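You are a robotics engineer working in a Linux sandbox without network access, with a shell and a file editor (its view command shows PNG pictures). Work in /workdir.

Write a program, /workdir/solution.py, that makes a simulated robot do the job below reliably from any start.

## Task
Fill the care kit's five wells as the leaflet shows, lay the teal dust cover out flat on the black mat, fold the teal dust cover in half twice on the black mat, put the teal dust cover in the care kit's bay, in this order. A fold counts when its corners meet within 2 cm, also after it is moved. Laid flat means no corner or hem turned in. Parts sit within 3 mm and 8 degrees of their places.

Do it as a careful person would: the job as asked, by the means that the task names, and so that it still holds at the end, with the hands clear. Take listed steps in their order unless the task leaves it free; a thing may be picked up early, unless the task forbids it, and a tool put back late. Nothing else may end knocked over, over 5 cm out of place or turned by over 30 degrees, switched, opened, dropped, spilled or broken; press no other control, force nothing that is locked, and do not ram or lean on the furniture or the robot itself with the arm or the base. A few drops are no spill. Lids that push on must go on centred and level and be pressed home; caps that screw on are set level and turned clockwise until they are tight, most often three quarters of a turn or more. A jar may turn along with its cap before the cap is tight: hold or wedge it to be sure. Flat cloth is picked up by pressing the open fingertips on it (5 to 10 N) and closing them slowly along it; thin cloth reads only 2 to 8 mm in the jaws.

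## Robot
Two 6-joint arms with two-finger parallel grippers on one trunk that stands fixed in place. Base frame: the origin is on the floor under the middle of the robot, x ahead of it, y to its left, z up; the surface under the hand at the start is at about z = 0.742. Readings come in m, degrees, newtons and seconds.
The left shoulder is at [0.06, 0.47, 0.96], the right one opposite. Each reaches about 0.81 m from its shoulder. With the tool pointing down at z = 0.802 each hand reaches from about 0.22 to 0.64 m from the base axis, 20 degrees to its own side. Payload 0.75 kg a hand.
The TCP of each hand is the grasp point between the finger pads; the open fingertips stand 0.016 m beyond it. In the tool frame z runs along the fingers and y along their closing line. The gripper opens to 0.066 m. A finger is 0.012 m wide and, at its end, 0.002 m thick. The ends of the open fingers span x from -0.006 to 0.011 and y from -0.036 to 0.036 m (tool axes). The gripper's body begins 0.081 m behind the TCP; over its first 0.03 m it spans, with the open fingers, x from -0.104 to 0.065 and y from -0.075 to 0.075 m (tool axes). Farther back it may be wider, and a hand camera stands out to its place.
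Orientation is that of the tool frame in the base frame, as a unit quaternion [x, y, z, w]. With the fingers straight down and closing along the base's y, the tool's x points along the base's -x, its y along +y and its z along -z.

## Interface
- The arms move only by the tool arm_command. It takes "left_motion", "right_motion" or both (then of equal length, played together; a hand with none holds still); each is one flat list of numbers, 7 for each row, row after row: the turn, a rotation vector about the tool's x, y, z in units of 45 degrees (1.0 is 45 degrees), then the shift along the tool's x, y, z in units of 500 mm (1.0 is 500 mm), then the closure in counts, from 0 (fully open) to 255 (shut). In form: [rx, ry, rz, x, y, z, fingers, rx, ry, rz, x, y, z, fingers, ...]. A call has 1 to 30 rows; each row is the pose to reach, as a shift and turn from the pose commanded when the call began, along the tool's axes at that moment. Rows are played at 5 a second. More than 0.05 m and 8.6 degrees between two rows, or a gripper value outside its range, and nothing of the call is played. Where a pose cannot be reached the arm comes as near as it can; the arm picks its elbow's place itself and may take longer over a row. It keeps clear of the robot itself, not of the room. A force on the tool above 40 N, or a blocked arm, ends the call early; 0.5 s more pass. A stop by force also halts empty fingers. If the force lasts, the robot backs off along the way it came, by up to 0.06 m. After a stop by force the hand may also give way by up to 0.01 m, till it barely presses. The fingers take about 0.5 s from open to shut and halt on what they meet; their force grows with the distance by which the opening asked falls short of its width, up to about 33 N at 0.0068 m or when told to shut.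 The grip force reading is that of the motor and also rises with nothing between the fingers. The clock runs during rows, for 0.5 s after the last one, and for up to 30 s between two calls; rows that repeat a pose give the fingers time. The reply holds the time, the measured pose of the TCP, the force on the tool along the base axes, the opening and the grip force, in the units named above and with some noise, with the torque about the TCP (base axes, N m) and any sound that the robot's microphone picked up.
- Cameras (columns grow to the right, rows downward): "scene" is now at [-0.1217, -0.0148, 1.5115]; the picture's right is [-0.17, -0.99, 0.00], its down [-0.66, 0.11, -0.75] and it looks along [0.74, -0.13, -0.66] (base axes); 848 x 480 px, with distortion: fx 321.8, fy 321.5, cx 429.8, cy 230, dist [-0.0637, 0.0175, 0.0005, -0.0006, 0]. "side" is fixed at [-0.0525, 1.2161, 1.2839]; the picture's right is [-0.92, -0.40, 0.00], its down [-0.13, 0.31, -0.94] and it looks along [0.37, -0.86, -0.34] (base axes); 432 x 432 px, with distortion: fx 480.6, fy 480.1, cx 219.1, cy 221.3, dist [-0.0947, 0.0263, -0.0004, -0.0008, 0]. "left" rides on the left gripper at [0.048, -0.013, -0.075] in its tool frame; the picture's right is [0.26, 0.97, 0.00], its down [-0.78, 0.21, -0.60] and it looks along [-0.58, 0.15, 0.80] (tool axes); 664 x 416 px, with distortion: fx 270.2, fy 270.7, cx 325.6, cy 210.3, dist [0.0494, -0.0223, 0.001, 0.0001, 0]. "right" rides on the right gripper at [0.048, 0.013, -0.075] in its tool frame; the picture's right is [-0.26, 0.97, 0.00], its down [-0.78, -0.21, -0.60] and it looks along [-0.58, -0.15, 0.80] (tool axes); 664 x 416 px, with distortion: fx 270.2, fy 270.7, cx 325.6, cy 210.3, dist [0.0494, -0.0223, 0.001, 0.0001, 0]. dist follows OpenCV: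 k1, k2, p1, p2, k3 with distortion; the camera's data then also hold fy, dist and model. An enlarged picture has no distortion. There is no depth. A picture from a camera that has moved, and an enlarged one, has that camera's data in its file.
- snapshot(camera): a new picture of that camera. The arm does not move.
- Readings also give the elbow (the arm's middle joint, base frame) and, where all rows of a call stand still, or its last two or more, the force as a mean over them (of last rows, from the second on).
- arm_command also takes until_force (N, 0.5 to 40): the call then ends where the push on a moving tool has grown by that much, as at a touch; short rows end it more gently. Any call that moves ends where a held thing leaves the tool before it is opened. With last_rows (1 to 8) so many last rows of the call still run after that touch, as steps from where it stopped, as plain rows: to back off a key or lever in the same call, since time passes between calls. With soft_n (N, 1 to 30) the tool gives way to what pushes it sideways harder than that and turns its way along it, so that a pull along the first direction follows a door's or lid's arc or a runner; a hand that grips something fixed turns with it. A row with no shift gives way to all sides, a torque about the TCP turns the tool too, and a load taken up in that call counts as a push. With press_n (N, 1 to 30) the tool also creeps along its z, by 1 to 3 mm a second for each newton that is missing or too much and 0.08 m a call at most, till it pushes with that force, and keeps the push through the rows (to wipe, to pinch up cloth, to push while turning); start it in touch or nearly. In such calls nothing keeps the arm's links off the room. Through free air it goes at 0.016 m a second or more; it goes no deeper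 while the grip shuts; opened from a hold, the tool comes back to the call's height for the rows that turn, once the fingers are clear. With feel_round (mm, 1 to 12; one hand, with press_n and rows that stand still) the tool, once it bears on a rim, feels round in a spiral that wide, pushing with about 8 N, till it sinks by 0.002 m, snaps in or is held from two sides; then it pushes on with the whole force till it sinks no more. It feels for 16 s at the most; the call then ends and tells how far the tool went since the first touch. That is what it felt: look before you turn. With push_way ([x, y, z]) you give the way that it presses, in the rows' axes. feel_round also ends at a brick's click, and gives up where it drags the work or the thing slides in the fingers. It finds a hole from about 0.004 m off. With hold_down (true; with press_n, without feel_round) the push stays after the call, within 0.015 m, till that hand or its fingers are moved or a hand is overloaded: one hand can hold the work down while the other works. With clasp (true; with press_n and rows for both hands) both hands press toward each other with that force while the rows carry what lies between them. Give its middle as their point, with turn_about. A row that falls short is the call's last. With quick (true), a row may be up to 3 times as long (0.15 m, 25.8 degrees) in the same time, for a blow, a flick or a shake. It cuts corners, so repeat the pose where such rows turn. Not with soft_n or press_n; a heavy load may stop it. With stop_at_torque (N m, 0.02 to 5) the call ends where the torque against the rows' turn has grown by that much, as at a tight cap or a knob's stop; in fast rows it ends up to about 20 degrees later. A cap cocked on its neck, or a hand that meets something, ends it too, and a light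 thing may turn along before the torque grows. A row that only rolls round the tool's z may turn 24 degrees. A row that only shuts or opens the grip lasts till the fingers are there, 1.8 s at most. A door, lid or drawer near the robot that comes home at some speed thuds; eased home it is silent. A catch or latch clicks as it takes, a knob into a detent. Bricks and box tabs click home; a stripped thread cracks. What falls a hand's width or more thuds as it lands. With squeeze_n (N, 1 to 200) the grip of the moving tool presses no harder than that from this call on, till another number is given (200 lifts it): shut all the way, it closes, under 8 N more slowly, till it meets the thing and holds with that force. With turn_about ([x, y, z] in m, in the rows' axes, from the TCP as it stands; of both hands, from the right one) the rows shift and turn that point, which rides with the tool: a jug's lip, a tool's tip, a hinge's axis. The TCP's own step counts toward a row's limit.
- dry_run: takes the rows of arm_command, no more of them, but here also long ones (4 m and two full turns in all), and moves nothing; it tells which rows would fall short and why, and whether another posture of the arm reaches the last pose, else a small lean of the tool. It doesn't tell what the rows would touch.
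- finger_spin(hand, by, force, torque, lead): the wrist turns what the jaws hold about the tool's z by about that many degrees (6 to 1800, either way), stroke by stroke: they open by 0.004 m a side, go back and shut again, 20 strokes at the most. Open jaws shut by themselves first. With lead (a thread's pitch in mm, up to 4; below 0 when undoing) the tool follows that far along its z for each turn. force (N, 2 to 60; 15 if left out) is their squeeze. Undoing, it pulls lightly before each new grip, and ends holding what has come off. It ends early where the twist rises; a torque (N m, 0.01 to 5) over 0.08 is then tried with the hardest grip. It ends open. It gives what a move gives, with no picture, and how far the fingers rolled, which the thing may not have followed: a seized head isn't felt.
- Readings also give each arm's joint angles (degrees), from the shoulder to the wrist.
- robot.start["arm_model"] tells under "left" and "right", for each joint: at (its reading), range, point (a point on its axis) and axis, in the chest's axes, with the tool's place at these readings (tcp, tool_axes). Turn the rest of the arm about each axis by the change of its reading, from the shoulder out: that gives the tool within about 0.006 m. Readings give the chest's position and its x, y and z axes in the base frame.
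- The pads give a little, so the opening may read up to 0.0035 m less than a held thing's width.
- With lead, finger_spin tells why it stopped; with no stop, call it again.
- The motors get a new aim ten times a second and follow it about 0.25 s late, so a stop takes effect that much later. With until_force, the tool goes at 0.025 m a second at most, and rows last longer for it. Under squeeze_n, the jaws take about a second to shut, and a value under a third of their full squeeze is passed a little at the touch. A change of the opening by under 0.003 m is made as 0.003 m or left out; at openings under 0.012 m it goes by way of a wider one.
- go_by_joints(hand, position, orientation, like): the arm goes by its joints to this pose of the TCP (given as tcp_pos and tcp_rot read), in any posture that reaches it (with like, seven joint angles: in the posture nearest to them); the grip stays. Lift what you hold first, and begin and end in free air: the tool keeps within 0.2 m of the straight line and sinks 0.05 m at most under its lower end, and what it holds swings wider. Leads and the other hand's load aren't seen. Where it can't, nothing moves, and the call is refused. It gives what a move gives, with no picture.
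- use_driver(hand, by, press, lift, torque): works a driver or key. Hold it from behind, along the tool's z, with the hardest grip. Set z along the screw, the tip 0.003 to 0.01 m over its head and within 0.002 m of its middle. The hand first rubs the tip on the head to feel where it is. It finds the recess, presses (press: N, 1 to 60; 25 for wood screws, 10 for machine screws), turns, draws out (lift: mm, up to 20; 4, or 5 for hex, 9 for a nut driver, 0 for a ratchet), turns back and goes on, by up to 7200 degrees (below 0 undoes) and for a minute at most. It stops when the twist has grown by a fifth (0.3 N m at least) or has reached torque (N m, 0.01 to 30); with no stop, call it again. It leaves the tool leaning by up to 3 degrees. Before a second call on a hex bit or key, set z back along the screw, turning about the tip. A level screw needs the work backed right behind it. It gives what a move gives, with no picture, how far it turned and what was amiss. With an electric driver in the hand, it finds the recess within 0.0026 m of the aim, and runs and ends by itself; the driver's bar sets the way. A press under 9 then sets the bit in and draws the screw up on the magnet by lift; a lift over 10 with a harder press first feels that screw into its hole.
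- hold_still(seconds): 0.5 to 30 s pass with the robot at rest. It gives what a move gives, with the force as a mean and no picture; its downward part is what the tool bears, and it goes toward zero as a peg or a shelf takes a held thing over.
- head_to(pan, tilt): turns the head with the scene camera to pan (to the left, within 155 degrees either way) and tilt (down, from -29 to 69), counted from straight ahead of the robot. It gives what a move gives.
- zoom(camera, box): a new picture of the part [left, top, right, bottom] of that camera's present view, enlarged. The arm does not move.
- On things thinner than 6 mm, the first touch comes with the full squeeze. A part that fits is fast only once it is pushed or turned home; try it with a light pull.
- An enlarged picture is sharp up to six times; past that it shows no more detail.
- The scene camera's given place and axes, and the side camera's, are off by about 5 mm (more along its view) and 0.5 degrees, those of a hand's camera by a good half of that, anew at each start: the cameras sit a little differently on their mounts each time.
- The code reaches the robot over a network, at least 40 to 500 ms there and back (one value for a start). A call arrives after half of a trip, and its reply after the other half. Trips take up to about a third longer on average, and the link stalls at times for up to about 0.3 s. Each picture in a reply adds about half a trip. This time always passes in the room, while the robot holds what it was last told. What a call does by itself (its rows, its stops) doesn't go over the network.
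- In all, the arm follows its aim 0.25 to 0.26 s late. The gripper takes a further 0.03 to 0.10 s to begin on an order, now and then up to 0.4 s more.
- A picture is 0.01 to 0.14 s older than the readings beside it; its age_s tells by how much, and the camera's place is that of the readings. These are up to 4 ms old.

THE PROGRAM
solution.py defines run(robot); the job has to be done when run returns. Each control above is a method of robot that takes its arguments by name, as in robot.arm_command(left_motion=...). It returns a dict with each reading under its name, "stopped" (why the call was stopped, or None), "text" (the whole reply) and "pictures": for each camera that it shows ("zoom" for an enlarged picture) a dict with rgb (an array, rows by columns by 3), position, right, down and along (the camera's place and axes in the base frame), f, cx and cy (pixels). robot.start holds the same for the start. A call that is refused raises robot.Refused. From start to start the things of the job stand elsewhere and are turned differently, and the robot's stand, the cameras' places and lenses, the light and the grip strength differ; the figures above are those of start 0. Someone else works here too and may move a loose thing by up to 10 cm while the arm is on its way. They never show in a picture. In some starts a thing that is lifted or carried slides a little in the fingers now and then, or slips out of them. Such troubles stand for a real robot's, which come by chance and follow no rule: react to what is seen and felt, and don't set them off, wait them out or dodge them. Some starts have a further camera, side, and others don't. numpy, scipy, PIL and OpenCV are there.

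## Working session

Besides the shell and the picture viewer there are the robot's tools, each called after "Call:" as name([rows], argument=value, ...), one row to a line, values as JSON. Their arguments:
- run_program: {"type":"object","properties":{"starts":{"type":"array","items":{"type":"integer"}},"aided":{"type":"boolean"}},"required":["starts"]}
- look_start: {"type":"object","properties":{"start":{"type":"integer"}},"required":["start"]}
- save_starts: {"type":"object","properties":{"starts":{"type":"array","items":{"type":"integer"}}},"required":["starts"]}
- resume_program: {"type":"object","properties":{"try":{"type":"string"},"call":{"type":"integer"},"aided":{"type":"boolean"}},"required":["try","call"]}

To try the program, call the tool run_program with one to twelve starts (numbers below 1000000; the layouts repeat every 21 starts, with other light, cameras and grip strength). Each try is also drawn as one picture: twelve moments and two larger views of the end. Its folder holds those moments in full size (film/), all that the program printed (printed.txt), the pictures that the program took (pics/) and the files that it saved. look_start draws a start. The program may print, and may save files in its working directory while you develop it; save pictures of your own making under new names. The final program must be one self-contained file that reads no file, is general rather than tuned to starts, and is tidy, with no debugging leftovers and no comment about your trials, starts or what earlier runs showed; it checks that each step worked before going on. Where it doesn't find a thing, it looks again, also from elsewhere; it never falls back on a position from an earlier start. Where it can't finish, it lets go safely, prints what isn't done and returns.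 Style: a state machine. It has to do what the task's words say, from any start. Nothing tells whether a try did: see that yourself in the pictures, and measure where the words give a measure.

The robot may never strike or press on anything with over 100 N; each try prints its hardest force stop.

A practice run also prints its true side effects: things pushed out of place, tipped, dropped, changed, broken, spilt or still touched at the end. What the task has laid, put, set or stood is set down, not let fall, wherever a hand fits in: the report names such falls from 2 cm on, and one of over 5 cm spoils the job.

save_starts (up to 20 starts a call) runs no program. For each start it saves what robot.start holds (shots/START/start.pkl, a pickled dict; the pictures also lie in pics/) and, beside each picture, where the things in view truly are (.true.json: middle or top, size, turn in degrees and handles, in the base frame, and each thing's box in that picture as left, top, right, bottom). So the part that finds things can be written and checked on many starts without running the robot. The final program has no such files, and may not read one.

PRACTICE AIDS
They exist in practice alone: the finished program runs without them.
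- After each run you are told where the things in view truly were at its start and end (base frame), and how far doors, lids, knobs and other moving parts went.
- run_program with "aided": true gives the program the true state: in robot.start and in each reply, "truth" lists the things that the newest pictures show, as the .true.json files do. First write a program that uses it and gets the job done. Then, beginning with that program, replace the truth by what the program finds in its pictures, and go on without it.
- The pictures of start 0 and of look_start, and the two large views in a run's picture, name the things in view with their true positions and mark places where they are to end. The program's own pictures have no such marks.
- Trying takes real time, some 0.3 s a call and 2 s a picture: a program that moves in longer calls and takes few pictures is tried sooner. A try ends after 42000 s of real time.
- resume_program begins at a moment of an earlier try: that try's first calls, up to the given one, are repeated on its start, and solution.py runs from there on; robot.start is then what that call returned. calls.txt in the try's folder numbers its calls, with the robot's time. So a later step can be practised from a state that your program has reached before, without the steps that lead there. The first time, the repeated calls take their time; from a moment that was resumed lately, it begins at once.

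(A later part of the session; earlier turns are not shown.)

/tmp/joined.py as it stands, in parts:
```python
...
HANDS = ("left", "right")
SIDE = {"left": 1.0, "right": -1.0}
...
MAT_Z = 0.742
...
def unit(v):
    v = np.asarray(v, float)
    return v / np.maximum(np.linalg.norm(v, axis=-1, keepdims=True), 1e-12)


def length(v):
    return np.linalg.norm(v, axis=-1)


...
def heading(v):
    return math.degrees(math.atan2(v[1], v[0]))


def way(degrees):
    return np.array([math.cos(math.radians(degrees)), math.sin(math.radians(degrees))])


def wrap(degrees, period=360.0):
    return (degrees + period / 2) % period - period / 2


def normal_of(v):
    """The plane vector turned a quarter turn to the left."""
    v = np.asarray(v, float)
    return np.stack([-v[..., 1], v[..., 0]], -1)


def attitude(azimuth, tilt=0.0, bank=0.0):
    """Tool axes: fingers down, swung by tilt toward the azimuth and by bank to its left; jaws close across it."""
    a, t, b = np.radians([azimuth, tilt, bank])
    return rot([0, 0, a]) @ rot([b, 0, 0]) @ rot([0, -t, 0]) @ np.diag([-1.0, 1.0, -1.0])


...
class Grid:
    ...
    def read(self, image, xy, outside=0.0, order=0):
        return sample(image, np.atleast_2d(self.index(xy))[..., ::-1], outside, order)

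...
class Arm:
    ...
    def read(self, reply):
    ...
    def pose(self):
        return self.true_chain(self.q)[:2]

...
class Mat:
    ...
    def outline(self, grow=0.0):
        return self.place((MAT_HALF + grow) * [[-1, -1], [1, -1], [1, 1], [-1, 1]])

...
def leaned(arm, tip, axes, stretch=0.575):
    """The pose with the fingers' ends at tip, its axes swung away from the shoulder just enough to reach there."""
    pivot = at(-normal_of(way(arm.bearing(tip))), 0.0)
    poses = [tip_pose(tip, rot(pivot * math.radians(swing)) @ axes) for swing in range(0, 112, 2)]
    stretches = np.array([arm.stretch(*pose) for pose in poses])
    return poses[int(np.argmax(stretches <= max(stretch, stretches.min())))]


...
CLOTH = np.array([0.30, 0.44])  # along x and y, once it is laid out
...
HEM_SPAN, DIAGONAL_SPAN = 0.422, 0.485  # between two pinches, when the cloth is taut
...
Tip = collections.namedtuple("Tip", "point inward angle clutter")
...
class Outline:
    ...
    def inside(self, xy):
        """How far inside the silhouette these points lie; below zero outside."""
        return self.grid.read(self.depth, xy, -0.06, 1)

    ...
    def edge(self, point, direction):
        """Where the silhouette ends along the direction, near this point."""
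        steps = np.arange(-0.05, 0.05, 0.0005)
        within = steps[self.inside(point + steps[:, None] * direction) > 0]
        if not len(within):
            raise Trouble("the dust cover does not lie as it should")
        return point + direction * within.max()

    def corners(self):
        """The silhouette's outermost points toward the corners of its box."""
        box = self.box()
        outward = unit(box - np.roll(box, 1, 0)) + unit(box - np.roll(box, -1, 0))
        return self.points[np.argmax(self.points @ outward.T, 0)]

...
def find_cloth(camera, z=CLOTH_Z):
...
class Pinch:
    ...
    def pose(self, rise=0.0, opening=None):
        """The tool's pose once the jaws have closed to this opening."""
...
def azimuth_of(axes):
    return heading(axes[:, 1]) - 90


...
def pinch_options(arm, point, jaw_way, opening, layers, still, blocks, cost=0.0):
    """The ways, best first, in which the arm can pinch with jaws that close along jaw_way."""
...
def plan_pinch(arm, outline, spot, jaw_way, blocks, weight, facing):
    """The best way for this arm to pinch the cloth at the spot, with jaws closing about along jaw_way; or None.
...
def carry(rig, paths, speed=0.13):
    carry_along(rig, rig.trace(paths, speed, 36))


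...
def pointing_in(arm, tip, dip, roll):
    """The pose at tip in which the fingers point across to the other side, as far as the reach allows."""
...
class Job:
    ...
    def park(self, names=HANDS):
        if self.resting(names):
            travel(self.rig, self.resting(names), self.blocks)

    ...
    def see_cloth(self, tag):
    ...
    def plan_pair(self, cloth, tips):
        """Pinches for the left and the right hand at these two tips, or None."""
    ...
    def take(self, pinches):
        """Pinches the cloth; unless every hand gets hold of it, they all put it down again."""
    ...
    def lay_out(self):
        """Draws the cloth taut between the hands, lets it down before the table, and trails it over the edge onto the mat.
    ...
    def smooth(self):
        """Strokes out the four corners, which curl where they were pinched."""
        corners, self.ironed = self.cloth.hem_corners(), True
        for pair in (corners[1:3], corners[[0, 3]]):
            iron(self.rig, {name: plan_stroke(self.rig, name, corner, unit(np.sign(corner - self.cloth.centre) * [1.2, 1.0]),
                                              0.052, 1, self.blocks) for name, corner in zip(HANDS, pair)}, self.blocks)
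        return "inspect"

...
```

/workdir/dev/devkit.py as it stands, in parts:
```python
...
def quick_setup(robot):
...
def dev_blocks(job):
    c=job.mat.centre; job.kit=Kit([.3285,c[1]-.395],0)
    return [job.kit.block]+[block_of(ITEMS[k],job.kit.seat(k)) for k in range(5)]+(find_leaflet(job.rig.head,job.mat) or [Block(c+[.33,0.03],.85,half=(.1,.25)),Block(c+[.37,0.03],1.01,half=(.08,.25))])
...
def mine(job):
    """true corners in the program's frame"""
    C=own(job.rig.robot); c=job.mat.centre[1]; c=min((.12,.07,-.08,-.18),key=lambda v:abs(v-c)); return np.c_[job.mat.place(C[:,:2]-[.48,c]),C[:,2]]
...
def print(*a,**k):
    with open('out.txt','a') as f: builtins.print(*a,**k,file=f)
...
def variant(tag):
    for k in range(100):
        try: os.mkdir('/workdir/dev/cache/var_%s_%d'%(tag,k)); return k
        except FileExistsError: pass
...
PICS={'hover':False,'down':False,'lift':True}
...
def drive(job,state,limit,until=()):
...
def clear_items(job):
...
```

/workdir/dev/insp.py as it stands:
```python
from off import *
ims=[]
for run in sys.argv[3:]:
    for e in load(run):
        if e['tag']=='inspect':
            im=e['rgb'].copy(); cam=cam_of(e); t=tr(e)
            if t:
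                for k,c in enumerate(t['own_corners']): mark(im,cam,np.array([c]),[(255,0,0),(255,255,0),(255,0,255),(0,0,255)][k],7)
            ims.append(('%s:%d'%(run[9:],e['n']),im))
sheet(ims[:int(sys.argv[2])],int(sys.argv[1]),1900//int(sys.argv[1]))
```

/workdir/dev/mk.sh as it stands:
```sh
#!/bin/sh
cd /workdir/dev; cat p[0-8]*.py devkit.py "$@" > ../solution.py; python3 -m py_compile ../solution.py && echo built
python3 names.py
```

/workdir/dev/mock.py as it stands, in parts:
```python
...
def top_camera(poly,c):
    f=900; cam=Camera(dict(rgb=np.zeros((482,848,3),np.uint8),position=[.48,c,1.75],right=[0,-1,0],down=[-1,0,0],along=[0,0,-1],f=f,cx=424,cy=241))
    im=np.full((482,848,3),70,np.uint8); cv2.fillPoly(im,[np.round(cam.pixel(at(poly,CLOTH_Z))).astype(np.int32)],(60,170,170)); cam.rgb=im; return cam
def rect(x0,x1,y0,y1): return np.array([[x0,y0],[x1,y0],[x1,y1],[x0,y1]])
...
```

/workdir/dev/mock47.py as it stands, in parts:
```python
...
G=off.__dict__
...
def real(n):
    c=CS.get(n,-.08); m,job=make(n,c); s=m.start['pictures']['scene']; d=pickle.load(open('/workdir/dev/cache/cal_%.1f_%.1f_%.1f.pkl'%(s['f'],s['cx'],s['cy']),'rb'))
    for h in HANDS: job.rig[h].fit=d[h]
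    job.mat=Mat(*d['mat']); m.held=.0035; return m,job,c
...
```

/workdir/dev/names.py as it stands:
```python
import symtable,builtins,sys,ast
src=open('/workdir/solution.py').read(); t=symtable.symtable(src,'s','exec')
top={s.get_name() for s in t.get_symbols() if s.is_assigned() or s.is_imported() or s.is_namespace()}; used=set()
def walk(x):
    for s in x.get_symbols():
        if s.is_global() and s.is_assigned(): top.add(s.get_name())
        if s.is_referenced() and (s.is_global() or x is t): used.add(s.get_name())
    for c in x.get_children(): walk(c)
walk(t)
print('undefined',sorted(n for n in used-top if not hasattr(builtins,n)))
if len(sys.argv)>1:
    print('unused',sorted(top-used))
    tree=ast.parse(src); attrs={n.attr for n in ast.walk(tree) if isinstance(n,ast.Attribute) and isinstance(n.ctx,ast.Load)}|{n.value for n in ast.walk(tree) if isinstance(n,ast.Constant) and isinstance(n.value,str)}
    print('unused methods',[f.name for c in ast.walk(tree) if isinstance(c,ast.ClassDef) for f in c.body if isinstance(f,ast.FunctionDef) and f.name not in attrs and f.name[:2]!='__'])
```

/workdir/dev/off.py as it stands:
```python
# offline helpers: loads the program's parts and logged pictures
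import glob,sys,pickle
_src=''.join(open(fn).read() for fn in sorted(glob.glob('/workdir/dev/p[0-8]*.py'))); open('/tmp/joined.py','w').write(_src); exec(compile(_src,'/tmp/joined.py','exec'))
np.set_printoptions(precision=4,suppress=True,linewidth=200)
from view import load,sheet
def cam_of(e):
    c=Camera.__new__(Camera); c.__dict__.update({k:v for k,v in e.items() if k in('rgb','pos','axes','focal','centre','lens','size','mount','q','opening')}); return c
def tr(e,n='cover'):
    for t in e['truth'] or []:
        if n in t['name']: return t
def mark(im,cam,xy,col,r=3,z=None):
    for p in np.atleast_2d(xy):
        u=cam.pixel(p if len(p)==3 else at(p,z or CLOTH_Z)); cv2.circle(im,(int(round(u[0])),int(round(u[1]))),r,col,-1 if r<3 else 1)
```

```bash
cd /workdir/dev; cat > exp48.py <<'EOF'
MODE='b'
def on_top(arm,outline,spot,jaw_way,blocks,facing,opening=.05):
    plans=[]
    for off in (0,-10,10,-20,20,-30,30):
        cost=1.5*(off/20)**2
        if all(cost<p.cost for p in plans):
            layers=(outline.inside(spot+np.outer([-1,1],way(jaw_way+off))*opening/2)>0).astype(int)
            o=pinch_options(arm,spot,jaw_way+off,opening,layers,0,blocks,cost)
            plans+=itertools.islice((p for p in o if facing is None or way(p.azimuth)@unit(facing[:2]-spot)>-.1),1)
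    return min(plans,key=lambda p:p.cost,default=None)
_ptp=plan_tip_pinch
def plan_tip_pinch(arm,outline,tip,blocks,facing=None):
    if tip.angle>=118: return _ptp(arm,outline,tip,blocks,facing)
    if MODE=='c' and facing is not None and len(facing)==2:
        e=unit(facing-tip.point); n=normal_of(e); n=n*np.sign(n@tip.inward)
        try: spot=outline.edge(tip.point+.036*e+.012*n,-n)+.015*n
        except Trouble: spot=tip.point+.036*e+.015*n
        return on_top(arm,outline,spot,heading(e),blocks,None)
    spot=tip.point+tip.inward*.036; d=normal_of(tip.inward)
    try: a,b=outline.edge(spot,d),outline.edge(spot,-d)
    except Trouble: a=b=spot
    if length(a-b)<.05: return plan_pinch(arm,outline,spot,heading(tip.inward)+90,blocks,1.,facing)
    return on_top(arm,outline,(a+b)/2 if length(a-b)<.09 else spot,heading(d),blocks,facing)
def carry_pair(self,steps,speed=.13):
    rig=self.rig; P={}
    for name in HANDS:
        s=SIDE[name]; P[name]=[]
        for x,y,z,apart,dip in steps:
            tip=np.array([x,y+s*apart/2,z]); low=np.interp(z,[.76,.95],[1,0])
            if LAND=='in' or self.span>.45: P[name].append(pointing_in(rig[name],tip,dip,-90))
            elif LAND=='bis': P[name].append(leaned(rig[name],tip,attitude(-s*(90+35*low)),.582))
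            else: P[name].append(leaned(rig[name],tip,attitude(self.az[name]),.582))
    carry(rig,P,speed)
Job.carry_pair=carry_pair
_lay=Job.lay_out
def lay(self):
    self.az={h:0. if abs(wrap(azimuth_of(self.rig[h].pose[1])))<100 else -SIDE[h]*179. for h in HANDS}
    print('F lay grips',[round(self.rig[h].opening*1e3,1) for h in HANDS],self.span); return _lay(self)
Job.lay_out=lay
def report(job,tag):
    C=mine(job); o=[int(np.argmax(C[:,:2]@v)) for v in ((-1,1),(1,1),(1,-1),(-1,-1))]
    print('F %-6s z'%tag,((C[o,2]-MAT_Z)*1e3).round().astype(int),'sides',(length(C[o]-np.roll(C[o],-1,0))*1e3).round().astype(int),'area %.3f'%(job.cloth.area/CLOTH.prod()),'t %.0f'%job.rig.robot.t)
def run(robot):
    global JOB,MODE,LAND,HEM_SPAN
    spy,job,rig=quick_setup(robot); JOB=job; PICS.clear(); PICS['lift']=True
    k=variant('r98'); MODE,LAND,HEM_SPAN=(('b','in',.405),('b','bis',.405),('c','y',.385))[k%3]; print('F variant',MODE,LAND)
    job.blocks=dev_blocks(job); clear_items(job); limit=spy.t+270; state='inspect'; n=k//3
    while spy.t<limit:
        if drive(job,state,limit,('smooth','fold_once')) not in('smooth','fold_once'): return
        report(job,'laid')
        try:
            job.smooth(); job.park(); job.see_cloth('ironed'); report(job,'ironed'); job.ironed=False
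            if spy.t>limit: return
            K=job.cloth.corners(); pair=K[[1,2]] if n%2 else K[[0,3]]; print('F again','far' if n%2 else 'near'); n+=1
            tips=[Tip(p,unit(np.sign(job.cloth.centre-p)),90,0) for p in pair]; P=job.plan_pair(job.cloth,tips); state='inspect'
            if P and job.take(P): job.span=HEM_SPAN; state='lay_out'
        except Trouble as e: print('TROUBLE',e); state='recover'
EOF
./mk.sh hooksx.py exp48.py; cat mock47.py | head -70
```

```text
built
undefined []
from mock import *
G=off.__dict__
Rig.enlarge=lambda *a:None; Rig.look=lambda *a:None; Rig.allows=lambda s,n,p: heading(s[n].true_chain(p[-1])[1][:,2])*SIDE[n]<-105
Job.see_corner=lambda self,near,*a: near+(.006*self.out+.01*self.along if a[1]=='tail' else 0); Job.see_kit=lambda s:None
G['print']=lambda *a,**k:None
CS={0:.12,6:.12,8:.12,9:.12,13:.12,15:.12,17:.12,19:.12,1:.07,2:-.18}
def real(n):
    c=CS.get(n,-.08); m,job=make(n,c); s=m.start['pictures']['scene']; d=pickle.load(open('/workdir/dev/cache/cal_%.1f_%.1f_%.1f.pkl'%(s['f'],s['cx'],s['cy']),'rb'))
    for h in HANDS: job.rig[h].fit=d[h]
    job.mat=Mat(*d['mat']); m.held=.0035; return m,job,c
def report(m,job,k0):
    T=m.trace[k0:] or [m.q]; P=[{h:job.rig[h].true_chain(r[h])[:2] for h in HANDS} for r in T]
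    g=min(hand_gap(p[h],.03,job.blocks[1:]) for p in P[::2] for h in HANDS); b=min(between_hands(*p.values(),0.) for p in P)
    return 't%.0f g%.0f b%.0f '%(m.t,g*1e3,b*1e3)+' '.join('%s str %.3f q5 %.2f ln %.0f'%(h[0],max(job.rig[h].stretch(*p[h]) for p in P),min(abs(r[h][4]) for r in T),np.degrees(np.arccos(-max(p[h][1][2,2] for p in P)))) for h in HANDS)
if __name__=='__main__':
  exec(sys.argv[2],G)
  for n in eval(sys.argv[1]):
    m,job,c=real(n); print('=====',n,c,job.mat.centre); x,y=job.mat.centre
    job.cloth=find_cloth(top_camera(rect(x-.165,x+.135,y-.215,y+.225),c)); state=sys.argv[3] if len(sys.argv)>3 else 'fold_once'
    def see(tag):
        if tag=='inspect': return job.cloth
        t,e,n=job.tail,job.along,job.out; return find_cloth(top_camera(np.array([t,t-.22*e,t-.22*e-.15*n,t-.15*n]),c))
    job.see_cloth=see
    while state:
        try:
            k0=len(m.trace); s0=state; state=getattr(job,state)()
            if s0 not in('inspect','take_corner'): print('  ',s0,report(m,job,k0))
        except Trouble as e: print('  ',s0,'TROUBLE',e); break
        except Exception: traceback.print_exc(limit=-4); break
```

```bash
cd /workdir/dev; cat > mock48.py <<'EOF'
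from mock47 import *
src=open('exp48.py').read().split('def report')[0]; exec(src,G)
for n in (0,2,3):
  for MODE,LAND,SP in (('b','in',.405),('b','bis',.405),('c','y',.385)):
    for pair in ([0,3],[1,2]):
        G.update(MODE=MODE,LAND=LAND,HEM_SPAN=SP)
        m,job,c=real(n); x,y=job.mat.centre; job.cloth=find_cloth(top_camera(rect(x-.165,x+.135,y-.215,y+.225),c))
        tips=[Tip(p,unit(np.sign(job.cloth.centre-p)),90,0) for p in job.cloth.corners()[pair]]
        try:
            P=job.plan_pair(job.cloth,tips)
            if not P: print(n,MODE,LAND,pair,'no plan'); continue
            job.take(P); job.span=SP; k0=len(m.trace); job.lay_out(); print(n,MODE,LAND,pair,[(round(p.azimuth),p.tilt,p.layers.tolist()) for p in P.values()],report(m,job,k0))
        except Trouble as e: print(n,MODE,LAND,pair,'TROUBLE',e)
EOF
timeout 500 python3 mock48.py
```

```text
0 b in [0, 3] [(-45, 0, [1, 1]), (45, 0, [1, 1])] t34 g43 b135 l str 0.532 q5 0.70 ln 32 r str 0.579 q5 0.78 ln 32
0 b in [1, 2] no plan
0 b bis [0, 3] [(-45, 0, [1, 1]), (45, 0, [1, 1])] t34 g27 b128 l str 0.549 q5 0.73 ln 0 r str 0.583 q5 0.94 ln 20
0 b bis [1, 2] no plan
0 c y [0, 3] [(0, 0, [1, 1]), (0, 0, [1, 1])] t34 g17 b218 l str 0.558 q5 0.72 ln 0 r str 0.580 q5 0.91 ln 20
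0 c y [1, 2] [(0, 10, [1, 1]), (10, 40, [1, 1])] t35 g17 b219 l str 0.558 q5 0.99 ln 9 r str 0.580 q5 0.69 ln 37
2 b in [0, 3] [(-45, 0, [1, 1]), (45, 0, [1, 1])] t34 g43 b134 l str 0.580 q5 0.61 ln 32 r str 0.520 q5 0.68 ln 32
2 b in [1, 2] no plan
2 b bis [0, 3] [(-45, 0, [1, 1]), (45, 0, [1, 1])] t34 g43 b129 l str 0.585 q5 0.65 ln 30 r str 0.525 q5 0.71 ln 0
2 b bis [1, 2] no plan
2 c y [0, 3] [(0, 0, [1, 1]), (0, 0, [1, 1])] t35 g33 b218 l str 0.582 q5 0.47 ln 36 r str 0.529 q5 0.70 ln 0
2 c y [1, 2] no plan
3 b in [0, 3] [(-45, 0, [1, 1]), (45, 0, [1, 1])] t34 g43 b134 l str 0.580 q5 0.77 ln 32 r str 0.534 q5 0.71 ln 32
3 b in [1, 2] [(-165, -28, [1, 1]), (-225, 0, [1, 1])] t39 g43 b153 l str 0.585 q5 0.77 ln 32 r str 0.554 q5 0.85 ln 32
3 b bis [0, 3] [(-45, 0, [1, 1]), (45, 0, [1, 1])] t34 g28 b127 l str 0.583 q5 0.97 ln 16 r str 0.558 q5 0.75 ln 0
3 b bis [1, 2] [(-165, -28, [1, 1]), (-225, 0, [1, 1])] t38 g28 b138 l str 0.583 q5 0.97 ln 26 r str 0.558 q5 0.97 ln 0
3 c y [0, 3] [(0, 0, [1, 1]), (0, 0, [1, 1])] t34 g18 b217 l str 0.579 q5 0.89 ln 20 r str 0.562 q5 0.74 ln 0
3 c y [1, 2] [(-10, 28, [1, 1]), (0, 10, [1, 1])] t35 g18 b212 l str 0.579 q5 0.86 ln 26 r str 0.562 q5 0.98 ln 9
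```

```bash
cd /workdir/dev; python3 - <<'EOF'
s=open('exp48.py').read()
s=s.replace("""            K=job.cloth.corners(); pair=K[[1,2]] if n%2 else K[[0,3]]; print('F again','far' if n%2 else 'near'); n+=1
            tips=[Tip(p,unit(np.sign(job.cloth.centre-p)),90,0) for p in pair]; P=job.plan_pair(job.cloth,tips); state='inspect'
""","""            K=job.cloth.corners(); n+=1; state='inspect'
            for pair in ([[1,2]] if n%2 else [])+[[0,3]]:
                P=job.plan_pair(job.cloth,[Tip(p,unit(np.sign(job.cloth.centre-p)),90,0) for p in K[pair]])
                if P: print('F again',pair); break
""")
open('exp48.py','w').write(s)
EOF
./mk.sh hooksx.py exp48.py
```

```text
built
undefined []
```

Call:
run_program(starts=[0,1,2,3,4,5,6,7,9,10,11,13], aided=true)

```text
start 0: the program ran to its end; ended at 328 s after 142 calls; force stops 0; side effects: kit cover is still touched; picture: runs/098_start0/film.png
truly, at the start (base frame, m): small grease tub middle [0.309, 0.429, 0.764], turned 64.0 degrees; oil dropper bottle middle [0.455, 0.404, 0.789], turned -153.0 degrees; spare tap tube middle [0.472, 0.466, 0.784], turned -106.0 degrees; push grease gun middle [0.605, 0.455, 0.789], turned 47.0 degrees; fuse vial middle [0.557, 0.459, 0.768], turned -100.0 degrees; teal dust cover middle [0.506, 0.051, 0.767], its own corners [[0.529, 0.1, 0.743], [0.612, 0.043, 0.744], [0.464, 0.088, 0.779], [0.361, 0.024, 0.743]], 18% lying open; black mat top [0.48, 0.12, 0.742], turned -90.0 degrees; care kit's bay top [0.515, -0.275, 0.744], turned -90.0 degrees; care kit case middle [0.482, -0.275, 0.757], turned -90.0 degrees
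truly, at the end (base frame, m): small grease tub middle [0.388, 0.454, 0.764], turned 63.0 degrees; oil dropper bottle middle [0.455, 0.579, 0.789], turned -154.0 degrees; spare tap tube middle [0.509, 0.622, 0.751], turned -4.0 degrees; push grease gun middle [0.627, 0.617, 0.753], turned -16.0 degrees; fuse vial middle [0.566, 0.536, 0.748], turned 172.0 degrees; teal dust cover middle [0.458, 0.124, 0.753], its own corners [[0.619, -0.078, 0.752], [0.365, -0.056, 0.792], [0.325, 0.35, 0.787], [0.601, 0.312, 0.759]], 78% lying open; black mat top [0.48, 0.12, 0.742], turned -90.0 degrees; care kit's bay top [0.515, -0.275, 0.744], turned -90.0 degrees; care kit case middle [0.482, -0.275, 0.757], turned -90.0 degrees

start 1: the program ran to its end; ended at 336 s after 143 calls; force stops 0; side effects: none; picture: runs/098_start1/film.png
truly, at the start (base frame, m): small grease tub middle [0.551, 0.331, 0.765], turned -171.0 degrees; oil dropper bottle middle [0.507, 0.396, 0.789], turned 150.0 degrees; spare tap tube middle [0.313, 0.494, 0.784], turned -66.0 degrees; push grease gun middle [0.388, 0.386, 0.789], turned -175.0 degrees; fuse vial middle [0.573, 0.502, 0.768], turned -5.0 degrees; teal dust cover middle [0.497, 0.06, 0.762], its own corners [[0.512, 0.115, 0.743], [0.608, 0.097, 0.743], [0.414, 0.062, 0.754], [0.345, 0.026, 0.743]], 21% lying open; black mat top [0.48, 0.07, 0.742], turned -90.0 degrees; care kit's bay top [0.515, -0.325, 0.744], turned -90.0 degrees; care kit case middle [0.482, -0.325, 0.757], turned -90.0 degrees
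truly, at the end (base frame, m): small grease tub middle [0.548, 0.545, 0.764], turned -156.0 degrees; oil dropper bottle middle [0.507, 0.534, 0.789], turned 148.0 degrees; spare tap tube middle [0.313, 0.494, 0.784], turned -66.0 degrees; push grease gun middle [0.394, 0.568, 0.754], turned 169.0 degrees; fuse vial middle [0.6, 0.539, 0.748], turned -39.0 degrees; teal dust cover middle [0.475, 0.066, 0.747], its own corners [[0.343, -0.159, 0.752], [0.578, -0.121, 0.769], [0.613, 0.264, 0.743], [0.344, 0.274, 0.743]], 74% lying open; black mat top [0.48, 0.07, 0.742], turned -90.0 degrees; care kit's bay top [0.515, -0.325, 0.744], turned -90.0 degrees; care kit case middle [0.482, -0.325, 0.757], turned -90.0 degrees; care kit leaflet middle [0.819, 0.191, 0.873], turned -93.0 degrees

start 2: the program ran to its end; ended at 308 s after 127 calls; force stops 0; side effects: none; picture: runs/098_start2/film.png
truly, at the start (base frame, m): small grease tub middle [0.314, 0.096, 0.764], turned -86.0 degrees; oil dropper bottle middle [0.376, 0.255, 0.789], turned -178.0 degrees; spare tap tube middle [0.378, 0.164, 0.784], turned -102.0 degrees; push grease gun middle [0.469, 0.33, 0.789], turned 18.0 degrees; fuse vial middle [0.549, 0.128, 0.768], turned 152.0 degrees; teal dust cover middle [0.489, -0.123, 0.767], its own corners [[0.524, -0.077, 0.743], [0.592, -0.155, 0.743], [0.504, -0.099, 0.806], [0.324, -0.089, 0.743]], 21% lying open; black mat top [0.48, -0.18, 0.742], turned -90.0 degrees; care kit's bay top [0.515, -0.575, 0.744], turned -90.0 degrees; care kit case middle [0.482, -0.575, 0.757], turned -90.0 degrees; care kit leaflet middle [0.801, -0.129, 0.873], turned -92.0 degrees
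truly, at the end (base frame, m): small grease tub middle [0.337, 0.292, 0.764], turned -96.0 degrees; oil dropper bottle middle [0.374, 0.308, 0.789], turned 170.0 degrees; spare tap tube middle [0.406, 0.281, 0.751], turned -78.0 degrees; push grease gun middle [0.469, 0.33, 0.789], turned 18.0 degrees; fuse vial middle [0.559, 0.309, 0.748], turned 121.0 degrees; teal dust cover middle [0.473, -0.185, 0.744], its own corners [[0.56, 0.021, 0.761], [0.324, 0.026, 0.743], [0.332, -0.349, 0.748], [0.56, -0.396, 0.762]], 82% lying open; black mat top [0.48, -0.18, 0.742], turned -90.0 degrees; care kit's bay top [0.515, -0.575, 0.744], turned -90.0 degrees; care kit case middle [0.482, -0.575, 0.757], turned -90.0 degrees; care kit leaflet middle [0.801, -0.129, 0.873], turned -92.0 degrees

start 3: the program ran to its end; ended at 306 s after 133 calls; force stops 0; side effects: kit cover is still touched; picture: runs/098_start3/film.png
truly, at the start (base frame, m): small grease tub middle [0.44, 0.466, 0.764], turned 74.0 degrees; oil dropper bottle middle [0.327, 0.223, 0.789], turned 61.0 degrees; spare tap tube middle [0.359, 0.294, 0.784], turned -77.0 degrees; push grease gun middle [0.532, 0.251, 0.789], turned 36.0 degrees; fuse vial middle [0.407, 0.275, 0.768], turned -98.0 degrees; teal dust cover middle [0.46, -0.152, 0.767], its own corners [[0.502, -0.112, 0.743], [0.579, -0.156, 0.743], [0.43, -0.1, 0.767], [0.304, -0.143, 0.743]], 20% lying open; black mat top [0.48, -0.08, 0.742], turned -90.0 degrees; care kit's bay top [0.515, -0.475, 0.744], turned -90.0 degrees
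truly, at the end (base frame, m): small grease tub middle [0.44, 0.466, 0.764], turned 74.0 degrees; oil dropper bottle middle [0.331, 0.378, 0.789], turned 52.0 degrees; spare tap tube middle [0.373, 0.403, 0.751], turned -12.0 degrees; push grease gun middle [0.524, 0.416, 0.754], turned 10.0 degrees; fuse vial middle [0.409, 0.347, 0.748], turned 179.0 degrees; teal dust cover middle [0.468, -0.08, 0.752], its own corners [[0.558, 0.13, 0.748], [0.361, 0.097, 0.812], [0.321, -0.293, 0.786], [0.551, -0.284, 0.78]], 75% lying open; black mat top [0.48, -0.08, 0.742], turned -90.0 degrees; care kit's bay top [0.515, -0.475, 0.744], turned -90.0 degrees; care kit case middle [0.482, -0.475, 0.757], turned -90.0 degrees; care kit leaflet middle [0.795, 0.004, 0.873], turned -91.0 degrees

start 4: the program ran to its end; ended at 332 s after 128 calls; force stops 0; side effects: kit cover is still touched; picture: runs/098_start4/film.png
truly, at the start (base frame, m): small grease tub middle [0.618, 0.352, 0.764], turned -72.0 degrees; oil dropper bottle middle [0.356, 0.219, 0.789], turned 28.0 degrees; spare tap tube middle [0.398, 0.281, 0.784], turned -112.0 degrees; push grease gun middle [0.501, 0.252, 0.789], turned -107.0 degrees; fuse vial middle [0.628, 0.201, 0.768], turned 5.0 degrees; teal dust cover middle [0.516, -0.122, 0.766], its own corners [[0.553, -0.078, 0.743], [0.619, -0.152, 0.745], [0.474, -0.091, 0.777], [0.375, -0.097, 0.743]], 18% lying open; black mat top [0.48, -0.08, 0.742], turned -90.0 degrees; care kit's bay top [0.515, -0.475, 0.744], turned -90.0 degrees
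truly, at the end (base frame, m): small grease tub middle [0.618, 0.398, 0.764], turned -82.0 degrees; oil dropper bottle middle [0.353, 0.372, 0.789], turned 33.0 degrees; spare tap tube middle [0.428, 0.399, 0.751], turned -22.0 degrees; push grease gun middle [0.5, 0.419, 0.754], turned -176.0 degrees; fuse vial middle [0.633, 0.248, 0.748], turned -7.0 degrees; teal dust cover middle [0.475, -0.097, 0.753], its own corners [[0.565, 0.111, 0.747], [0.332, 0.076, 0.764], [0.335, -0.281, 0.761], [0.556, -0.28, 0.76]], 80% lying open; black mat top [0.48, -0.08, 0.742], turned -90.0 degrees; care kit's bay top [0.515, -0.475, 0.744], turned -90.0 degrees; care kit case middle [0.482, -0.475, 0.757], turned -90.0 degrees

start 5: the program ran to its end; ended at 313 s after 143 calls; force stops 0; side effects: kit cover is still touched; picture: runs/098_start5/film.png
truly, at the start (base frame, m): small grease tub middle [0.421, 0.277, 0.764], turned -158.0 degrees; oil dropper bottle middle [0.341, 0.247, 0.789], turned -169.0 degrees; spare tap tube middle [0.401, 0.357, 0.784], turned -85.0 degrees; push grease gun middle [0.429, 0.191, 0.789], turned 27.0 degrees; fuse vial middle [0.29, 0.202, 0.768], turned -23.0 degrees; teal dust cover middle [0.522, -0.07, 0.766], its own corners [[0.559, -0.017, 0.743], [0.627, -0.089, 0.743], [0.496, -0.043, 0.797], [0.359, -0.088, 0.743]], 21% lying open; black mat top [0.48, -0.08, 0.742], turned -90.0 degrees; care kit's bay top [0.515, -0.475, 0.744], turned -90.0 degrees; care kit case middle [0.482, -0.475, 0.757], turned -90.0 degrees
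truly, at the end (base frame, m): small grease tub middle [0.425, 0.418, 0.764], turned -133.0 degrees; oil dropper bottle middle [0.343, 0.432, 0.757], turned 179.0 degrees; spare tap tube middle [0.39, 0.38, 0.784], turned -31.0 degrees; push grease gun middle [0.432, 0.371, 0.789], turned 45.0 degrees; fuse vial middle [0.309, 0.261, 0.748], turned -18.0 degrees; teal dust cover middle [0.47, -0.176, 0.8], its own corners [[0.451, -0.135, 0.747], [0.441, 0.046, 0.773], [0.459, -0.232, 0.743], [0.499, -0.355, 0.961]], 36% lying open; black mat top [0.48, -0.08, 0.742], turned -90.0 degrees; care kit's bay top [0.515, -0.475, 0.744], turned -90.0 degrees; care kit case middle [0.482, -0.475, 0.757], turned -90.0 degrees; care kit leaflet middle [0.817, -0.07, 0.873], turned -93.0 degrees

start 6: the program ran to its end; ended at 313 s after 127 calls; force stops 0; side effects: kit cover is still touched; picture: runs/098_start6/film.png
truly, at the start (base frame, m): small grease tub middle [0.476, 0.448, 0.764], turned -158.0 degrees; oil dropper bottle middle [0.375, 0.445, 0.789], turned -63.0 degrees; spare tap tube middle [0.349, 0.532, 0.784], turned -112.0 degrees; push grease gun middle [0.523, 0.556, 0.789], turned 86.0 degrees; fuse vial middle [0.319, 0.467, 0.768], turned -177.0 degrees; teal dust cover middle [0.497, 0.111, 0.766], its own corners [[0.535, 0.154, 0.743], [0.608, 0.08, 0.745], [0.532, 0.127, 0.809], [0.351, 0.154, 0.743]], 18% lying open; black mat top [0.48, 0.12, 0.742], turned -90.0 degrees; care kit's bay top [0.515, -0.275, 0.744], turned -90.0 degrees; care kit case middle [0.482, -0.275, 0.757], turned -90.0 degrees
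truly, at the end (base frame, m): small grease tub middle [0.481, 0.597, 0.764], turned -159.0 degrees; oil dropper bottle middle [0.38, 0.574, 0.789], turned -74.0 degrees; spare tap tube middle [0.341, 0.585, 0.751], turned 168.0 degrees; push grease gun middle [0.523, 0.556, 0.789], turned 86.0 degrees; fuse vial middle [0.318, 0.515, 0.748], turned 178.0 degrees; teal dust cover middle [0.381, 0.19, 1.071], its own corners [[0.388, 0.152, 1.059], [0.4, 0.19, 1.236], [0.375, 0.171, 0.892], [0.31, 0.18, 0.851]], 12% lying open; black mat top [0.48, 0.12, 0.742], turned -90.0 degrees; care kit's bay top [0.515, -0.275, 0.744], turned -90.0 degrees

start 7: the program ran to its end; ended at 306 s after 121 calls; force stops 0; side effects: kit cover is still touched; picture: runs/098_start7/film.png
truly, at the start (base frame, m): small grease tub middle [0.591, 0.244, 0.764], turned 158.0 degrees; oil dropper bottle middle [0.414, 0.217, 0.789], turned 64.0 degrees; spare tap tube middle [0.351, 0.285, 0.784], turned -68.0 degrees; push grease gun middle [0.313, 0.41, 0.789], turned -29.0 degrees; fuse vial middle [0.497, 0.24, 0.768], turned -158.0 degrees; teal dust cover middle [0.519, -0.112, 0.766], its own corners [[0.556, -0.065, 0.743], [0.642, -0.102, 0.743], [0.504, -0.048, 0.783], [0.359, -0.099, 0.743]], 20% lying open; black mat top [0.48, -0.08, 0.742], turned -90.0 degrees; care kit's bay top [0.515, -0.475, 0.744], turned -90.0 degrees
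truly, at the end (base frame, m): small grease tub middle [0.587, 0.394, 0.764], turned 156.0 degrees; oil dropper bottle middle [0.414, 0.434, 0.757], turned -4.0 degrees; spare tap tube middle [0.321, 0.384, 0.75], turned 73.0 degrees; push grease gun middle [0.313, 0.411, 0.789], turned -29.0 degrees; fuse vial middle [0.505, 0.291, 0.748], turned 175.0 degrees; teal dust cover middle [0.51, -0.09, 0.756], its own corners [[0.538, 0.124, 0.763], [0.393, -0.011, 0.743], [0.574, -0.303, 0.753], [0.374, -0.167, 0.763]], 47% lying open; black mat top [0.48, -0.08, 0.742], turned -90.0 degrees; care kit's bay top [0.515, -0.475, 0.744], turned -90.0 degrees; care kit case middle [0.482, -0.475, 0.757], turned -90.0 degrees; care kit leaflet middle [0.842, -0.039, 0.873], turned -101.0 degrees

start 9: the program ran to its end; ended at 332 s after 142 calls; force stops 0; side effects: none; picture: runs/098_start9/film.png
truly, at the start (base frame, m): small grease tub middle [0.562, 0.521, 0.764], turned -133.0 degrees; oil dropper bottle middle [0.638, 0.433, 0.789], turned -114.0 degrees; spare tap tube middle [0.364, 0.471, 0.784], turned -114.0 degrees; push grease gun middle [0.297, 0.509, 0.789], turned -42.0 degrees; fuse vial middle [0.58, 0.452, 0.768], turned -174.0 degrees; teal dust cover middle [0.523, 0.168, 0.766], its own corners [[0.565, 0.214, 0.743], [0.634, 0.138, 0.743], [0.53, 0.21, 0.81], [0.359, 0.206, 0.743]], 21% lying open; black mat top [0.48, 0.12, 0.742], turned -90.0 degrees; care kit's bay top [0.515, -0.275, 0.744], turned -90.0 degrees; care kit case middle [0.482, -0.275, 0.757], turned -90.0 degrees
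truly, at the end (base frame, m): small grease tub middle [0.562, 0.599, 0.764], turned -130.0 degrees; oil dropper bottle middle [0.64, 0.578, 0.789], turned -126.0 degrees; spare tap tube middle [0.347, 0.581, 0.751], turned -34.0 degrees; push grease gun middle [0.303, 0.581, 0.754], turned -5.0 degrees; fuse vial middle [0.584, 0.486, 0.748], turned 174.0 degrees; teal dust cover middle [0.462, 0.115, 0.747], its own corners [[0.332, -0.106, 0.749], [0.534, -0.063, 0.78], [0.619, 0.33, 0.747], [0.309, 0.316, 0.744]], 81% lying open; black mat top [0.48, 0.12, 0.742], turned -90.0 degrees; care kit's bay top [0.515, -0.275, 0.744], turned -90.0 degrees; care kit case middle [0.482, -0.275, 0.757], turned -90.0 degrees

start 10: the program ran to its end; ended at 314 s after 133 calls; force stops 0; side effects: kit cover is still touched; picture: runs/098_start10/film.png
truly, at the start (base frame, m): small grease tub middle [0.395, 0.421, 0.764], turned -59.0 degrees; oil dropper bottle middle [0.548, 0.208, 0.789], turned -84.0 degrees; spare tap tube middle [0.321, 0.266, 0.784], turned -54.0 degrees; push grease gun middle [0.402, 0.249, 0.789], turned 126.0 degrees; fuse vial middle [0.3, 0.203, 0.768], turned -14.0 degrees; teal dust cover middle [0.534, -0.094, 0.767], its own corners [[0.539, -0.053, 0.748], [0.649, -0.088, 0.743], [0.49, -0.056, 0.779], [0.368, -0.116, 0.743]], 20% lying open; black mat top [0.48, -0.08, 0.742], turned -90.0 degrees; care kit's bay top [0.515, -0.475, 0.744], turned -90.0 degrees; care kit case middle [0.482, -0.475, 0.757], turned -90.0 degrees
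truly, at the end (base frame, m): small grease tub middle [0.395, 0.427, 0.764], turned -57.0 degrees; oil dropper bottle middle [0.556, 0.371, 0.789], turned -88.0 degrees; spare tap tube middle [0.336, 0.414, 0.751], turned -13.0 degrees; push grease gun middle [0.454, 0.397, 0.754], turned -34.0 degrees; fuse vial middle [0.302, 0.361, 0.748], turned 26.0 degrees; teal dust cover middle [0.488, -0.092, 0.751], its own corners [[0.36, 0.066, 0.803], [0.555, 0.117, 0.744], [0.585, -0.3, 0.743], [0.38, -0.3, 0.761]], 65% lying open; black mat top [0.48, -0.08, 0.742], turned -90.0 degrees; care kit's bay top [0.515, -0.475, 0.744], turned -90.0 degrees; care kit case middle [0.482, -0.475, 0.757], turned -90.0 degrees; care kit leaflet middle [0.803, 0.103, 0.873], turned -87.0 degrees

start 11: the program ran to its end; ended at 305 s after 131 calls; force stops 0; side effects: kit cover is still touched; picture: runs/098_start11/film.png
truly, at the start (base frame, m): small grease tub middle [0.707, 0.328, 0.764], turned -119.0 degrees; oil dropper bottle middle [0.485, 0.231, 0.789], turned -80.0 degrees; spare tap tube middle [0.289, 0.318, 0.784], turned -93.0 degrees; push grease gun middle [0.511, 0.304, 0.789], turned 8.0 degrees; fuse vial middle [0.359, 0.369, 0.768], turned -63.0 degrees; teal dust cover middle [0.508, -0.102, 0.765], its own corners [[0.541, -0.051, 0.743], [0.619, -0.117, 0.745], [0.497, -0.064, 0.794], [0.35, -0.084, 0.743]], 20% lying open; black mat top [0.48, -0.08, 0.742], turned -90.0 degrees; care kit's bay top [0.515, -0.475, 0.744], turned -90.0 degrees
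truly, at the end (base frame, m): small grease tub middle [0.711, 0.346, 0.764], turned -124.0 degrees; oil dropper bottle middle [0.486, 0.435, 0.757], turned 178.0 degrees; spare tap tube middle [0.293, 0.392, 0.751], turned 152.0 degrees; push grease gun middle [0.535, 0.429, 0.754], turned -169.0 degrees; fuse vial middle [0.359, 0.369, 0.768], turned -63.0 degrees; teal dust cover middle [0.482, -0.251, 0.821], its own corners [[0.46, -0.285, 0.769], [0.499, -0.307, 0.913], [0.402, -0.171, 0.743], [0.419, -0.043, 0.749]], 26% lying open; black mat top [0.48, -0.08, 0.742], turned -90.0 degrees; care kit's bay top [0.515, -0.475, 0.744], turned -90.0 degrees; care kit case middle [0.482, -0.475, 0.757], turned -90.0 degrees

start 13: the program ran to its end; ended at 315 s after 136 calls; force stops 1, the hardest at 40 N; side effects: kit taps on the floor; kit cover is still touched; picture: runs/098_start13/film.png
truly, at the start (base frame, m): small grease tub middle [0.448, 0.451, 0.764], turned -99.0 degrees; oil dropper bottle middle [0.595, 0.437, 0.789], turned -134.0 degrees; spare tap tube middle [0.376, 0.465, 0.784], turned -88.0 degrees; push grease gun middle [0.296, 0.527, 0.789], turned -120.0 degrees; fuse vial middle [0.546, 0.397, 0.768], turned -160.0 degrees; teal dust cover middle [0.494, 0.182, 0.765], its own corners [[0.528, 0.222, 0.743], [0.587, 0.145, 0.747], [0.503, 0.224, 0.805], [0.339, 0.209, 0.743]], 19% lying open; black mat top [0.48, 0.12, 0.742], turned -90.0 degrees; care kit's bay top [0.515, -0.275, 0.744], turned -90.0 degrees; care kit case middle [0.482, -0.275, 0.757], turned -90.0 degrees
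truly, at the end (base frame, m): small grease tub middle [0.445, 0.592, 0.764], turned -95.0 degrees; oil dropper bottle middle [0.594, 0.581, 0.789], turned -143.0 degrees; spare tap tube middle [0.179, 0.552, 0.011], turned 171.0 degrees; push grease gun middle [0.322, 0.61, 0.754], turned 160.0 degrees; fuse vial middle [0.537, 0.571, 0.748], turned -40.0 degrees; teal dust cover middle [0.479, 0.118, 0.751], its own corners [[0.564, -0.095, 0.744], [0.367, -0.063, 0.799], [0.339, 0.303, 0.763], [0.559, 0.288, 0.751]], 81% lying open; black mat top [0.48, 0.12, 0.742], turned -90.0 degrees; care kit's bay top [0.515, -0.275, 0.744], turned -90.0 degrees; care kit case middle [0.482, -0.275, 0.757], turned -90.0 degrees
```

```bash
cd /workdir/runs; for d in 098_start*; do echo "$d $(grep -h '^F variant' $d/out.txt) lays $(grep -c 'F lay grips' $d/out.txt) troubles $(grep -c -E 'TROUBLE|SLIP' $d/out.txt)"; grep -h -E '^F (laid|ironed|again)' $d/out.txt; done; cd ../dev; python3 insp.py 8 48 098_start0 098_start1 098_start2 098_start3 098_start4 098_start9
```

```text
098_start0 F variant b bis lays 4 troubles 0
098_start1 F variant b bis lays 4 troubles 0
098_start10 F variant b in lays 3 troubles 0
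098_start11 F variant c y lays 2 troubles 0
098_start13 F variant c y lays 4 troubles 0
098_start2 F variant b in lays 4 troubles 0
098_start3 F variant b in lays 3 troubles 0
098_start4 F variant c y lays 4 troubles 0
F laid   z [ 1  5 18  1] sides [315 425 286 436] area 1.023 t 221
F ironed z [ 1 10  6  1] sides [311 418 297 436] area 1.025 t 257
F again [0, 3]
098_start5 F variant b bis lays 3 troubles 0
098_start6 F variant b in lays 2 troubles 8
098_start7 F variant c y lays 5 troubles 1
098_start9 F variant b bis lays 4 troubles 0
```

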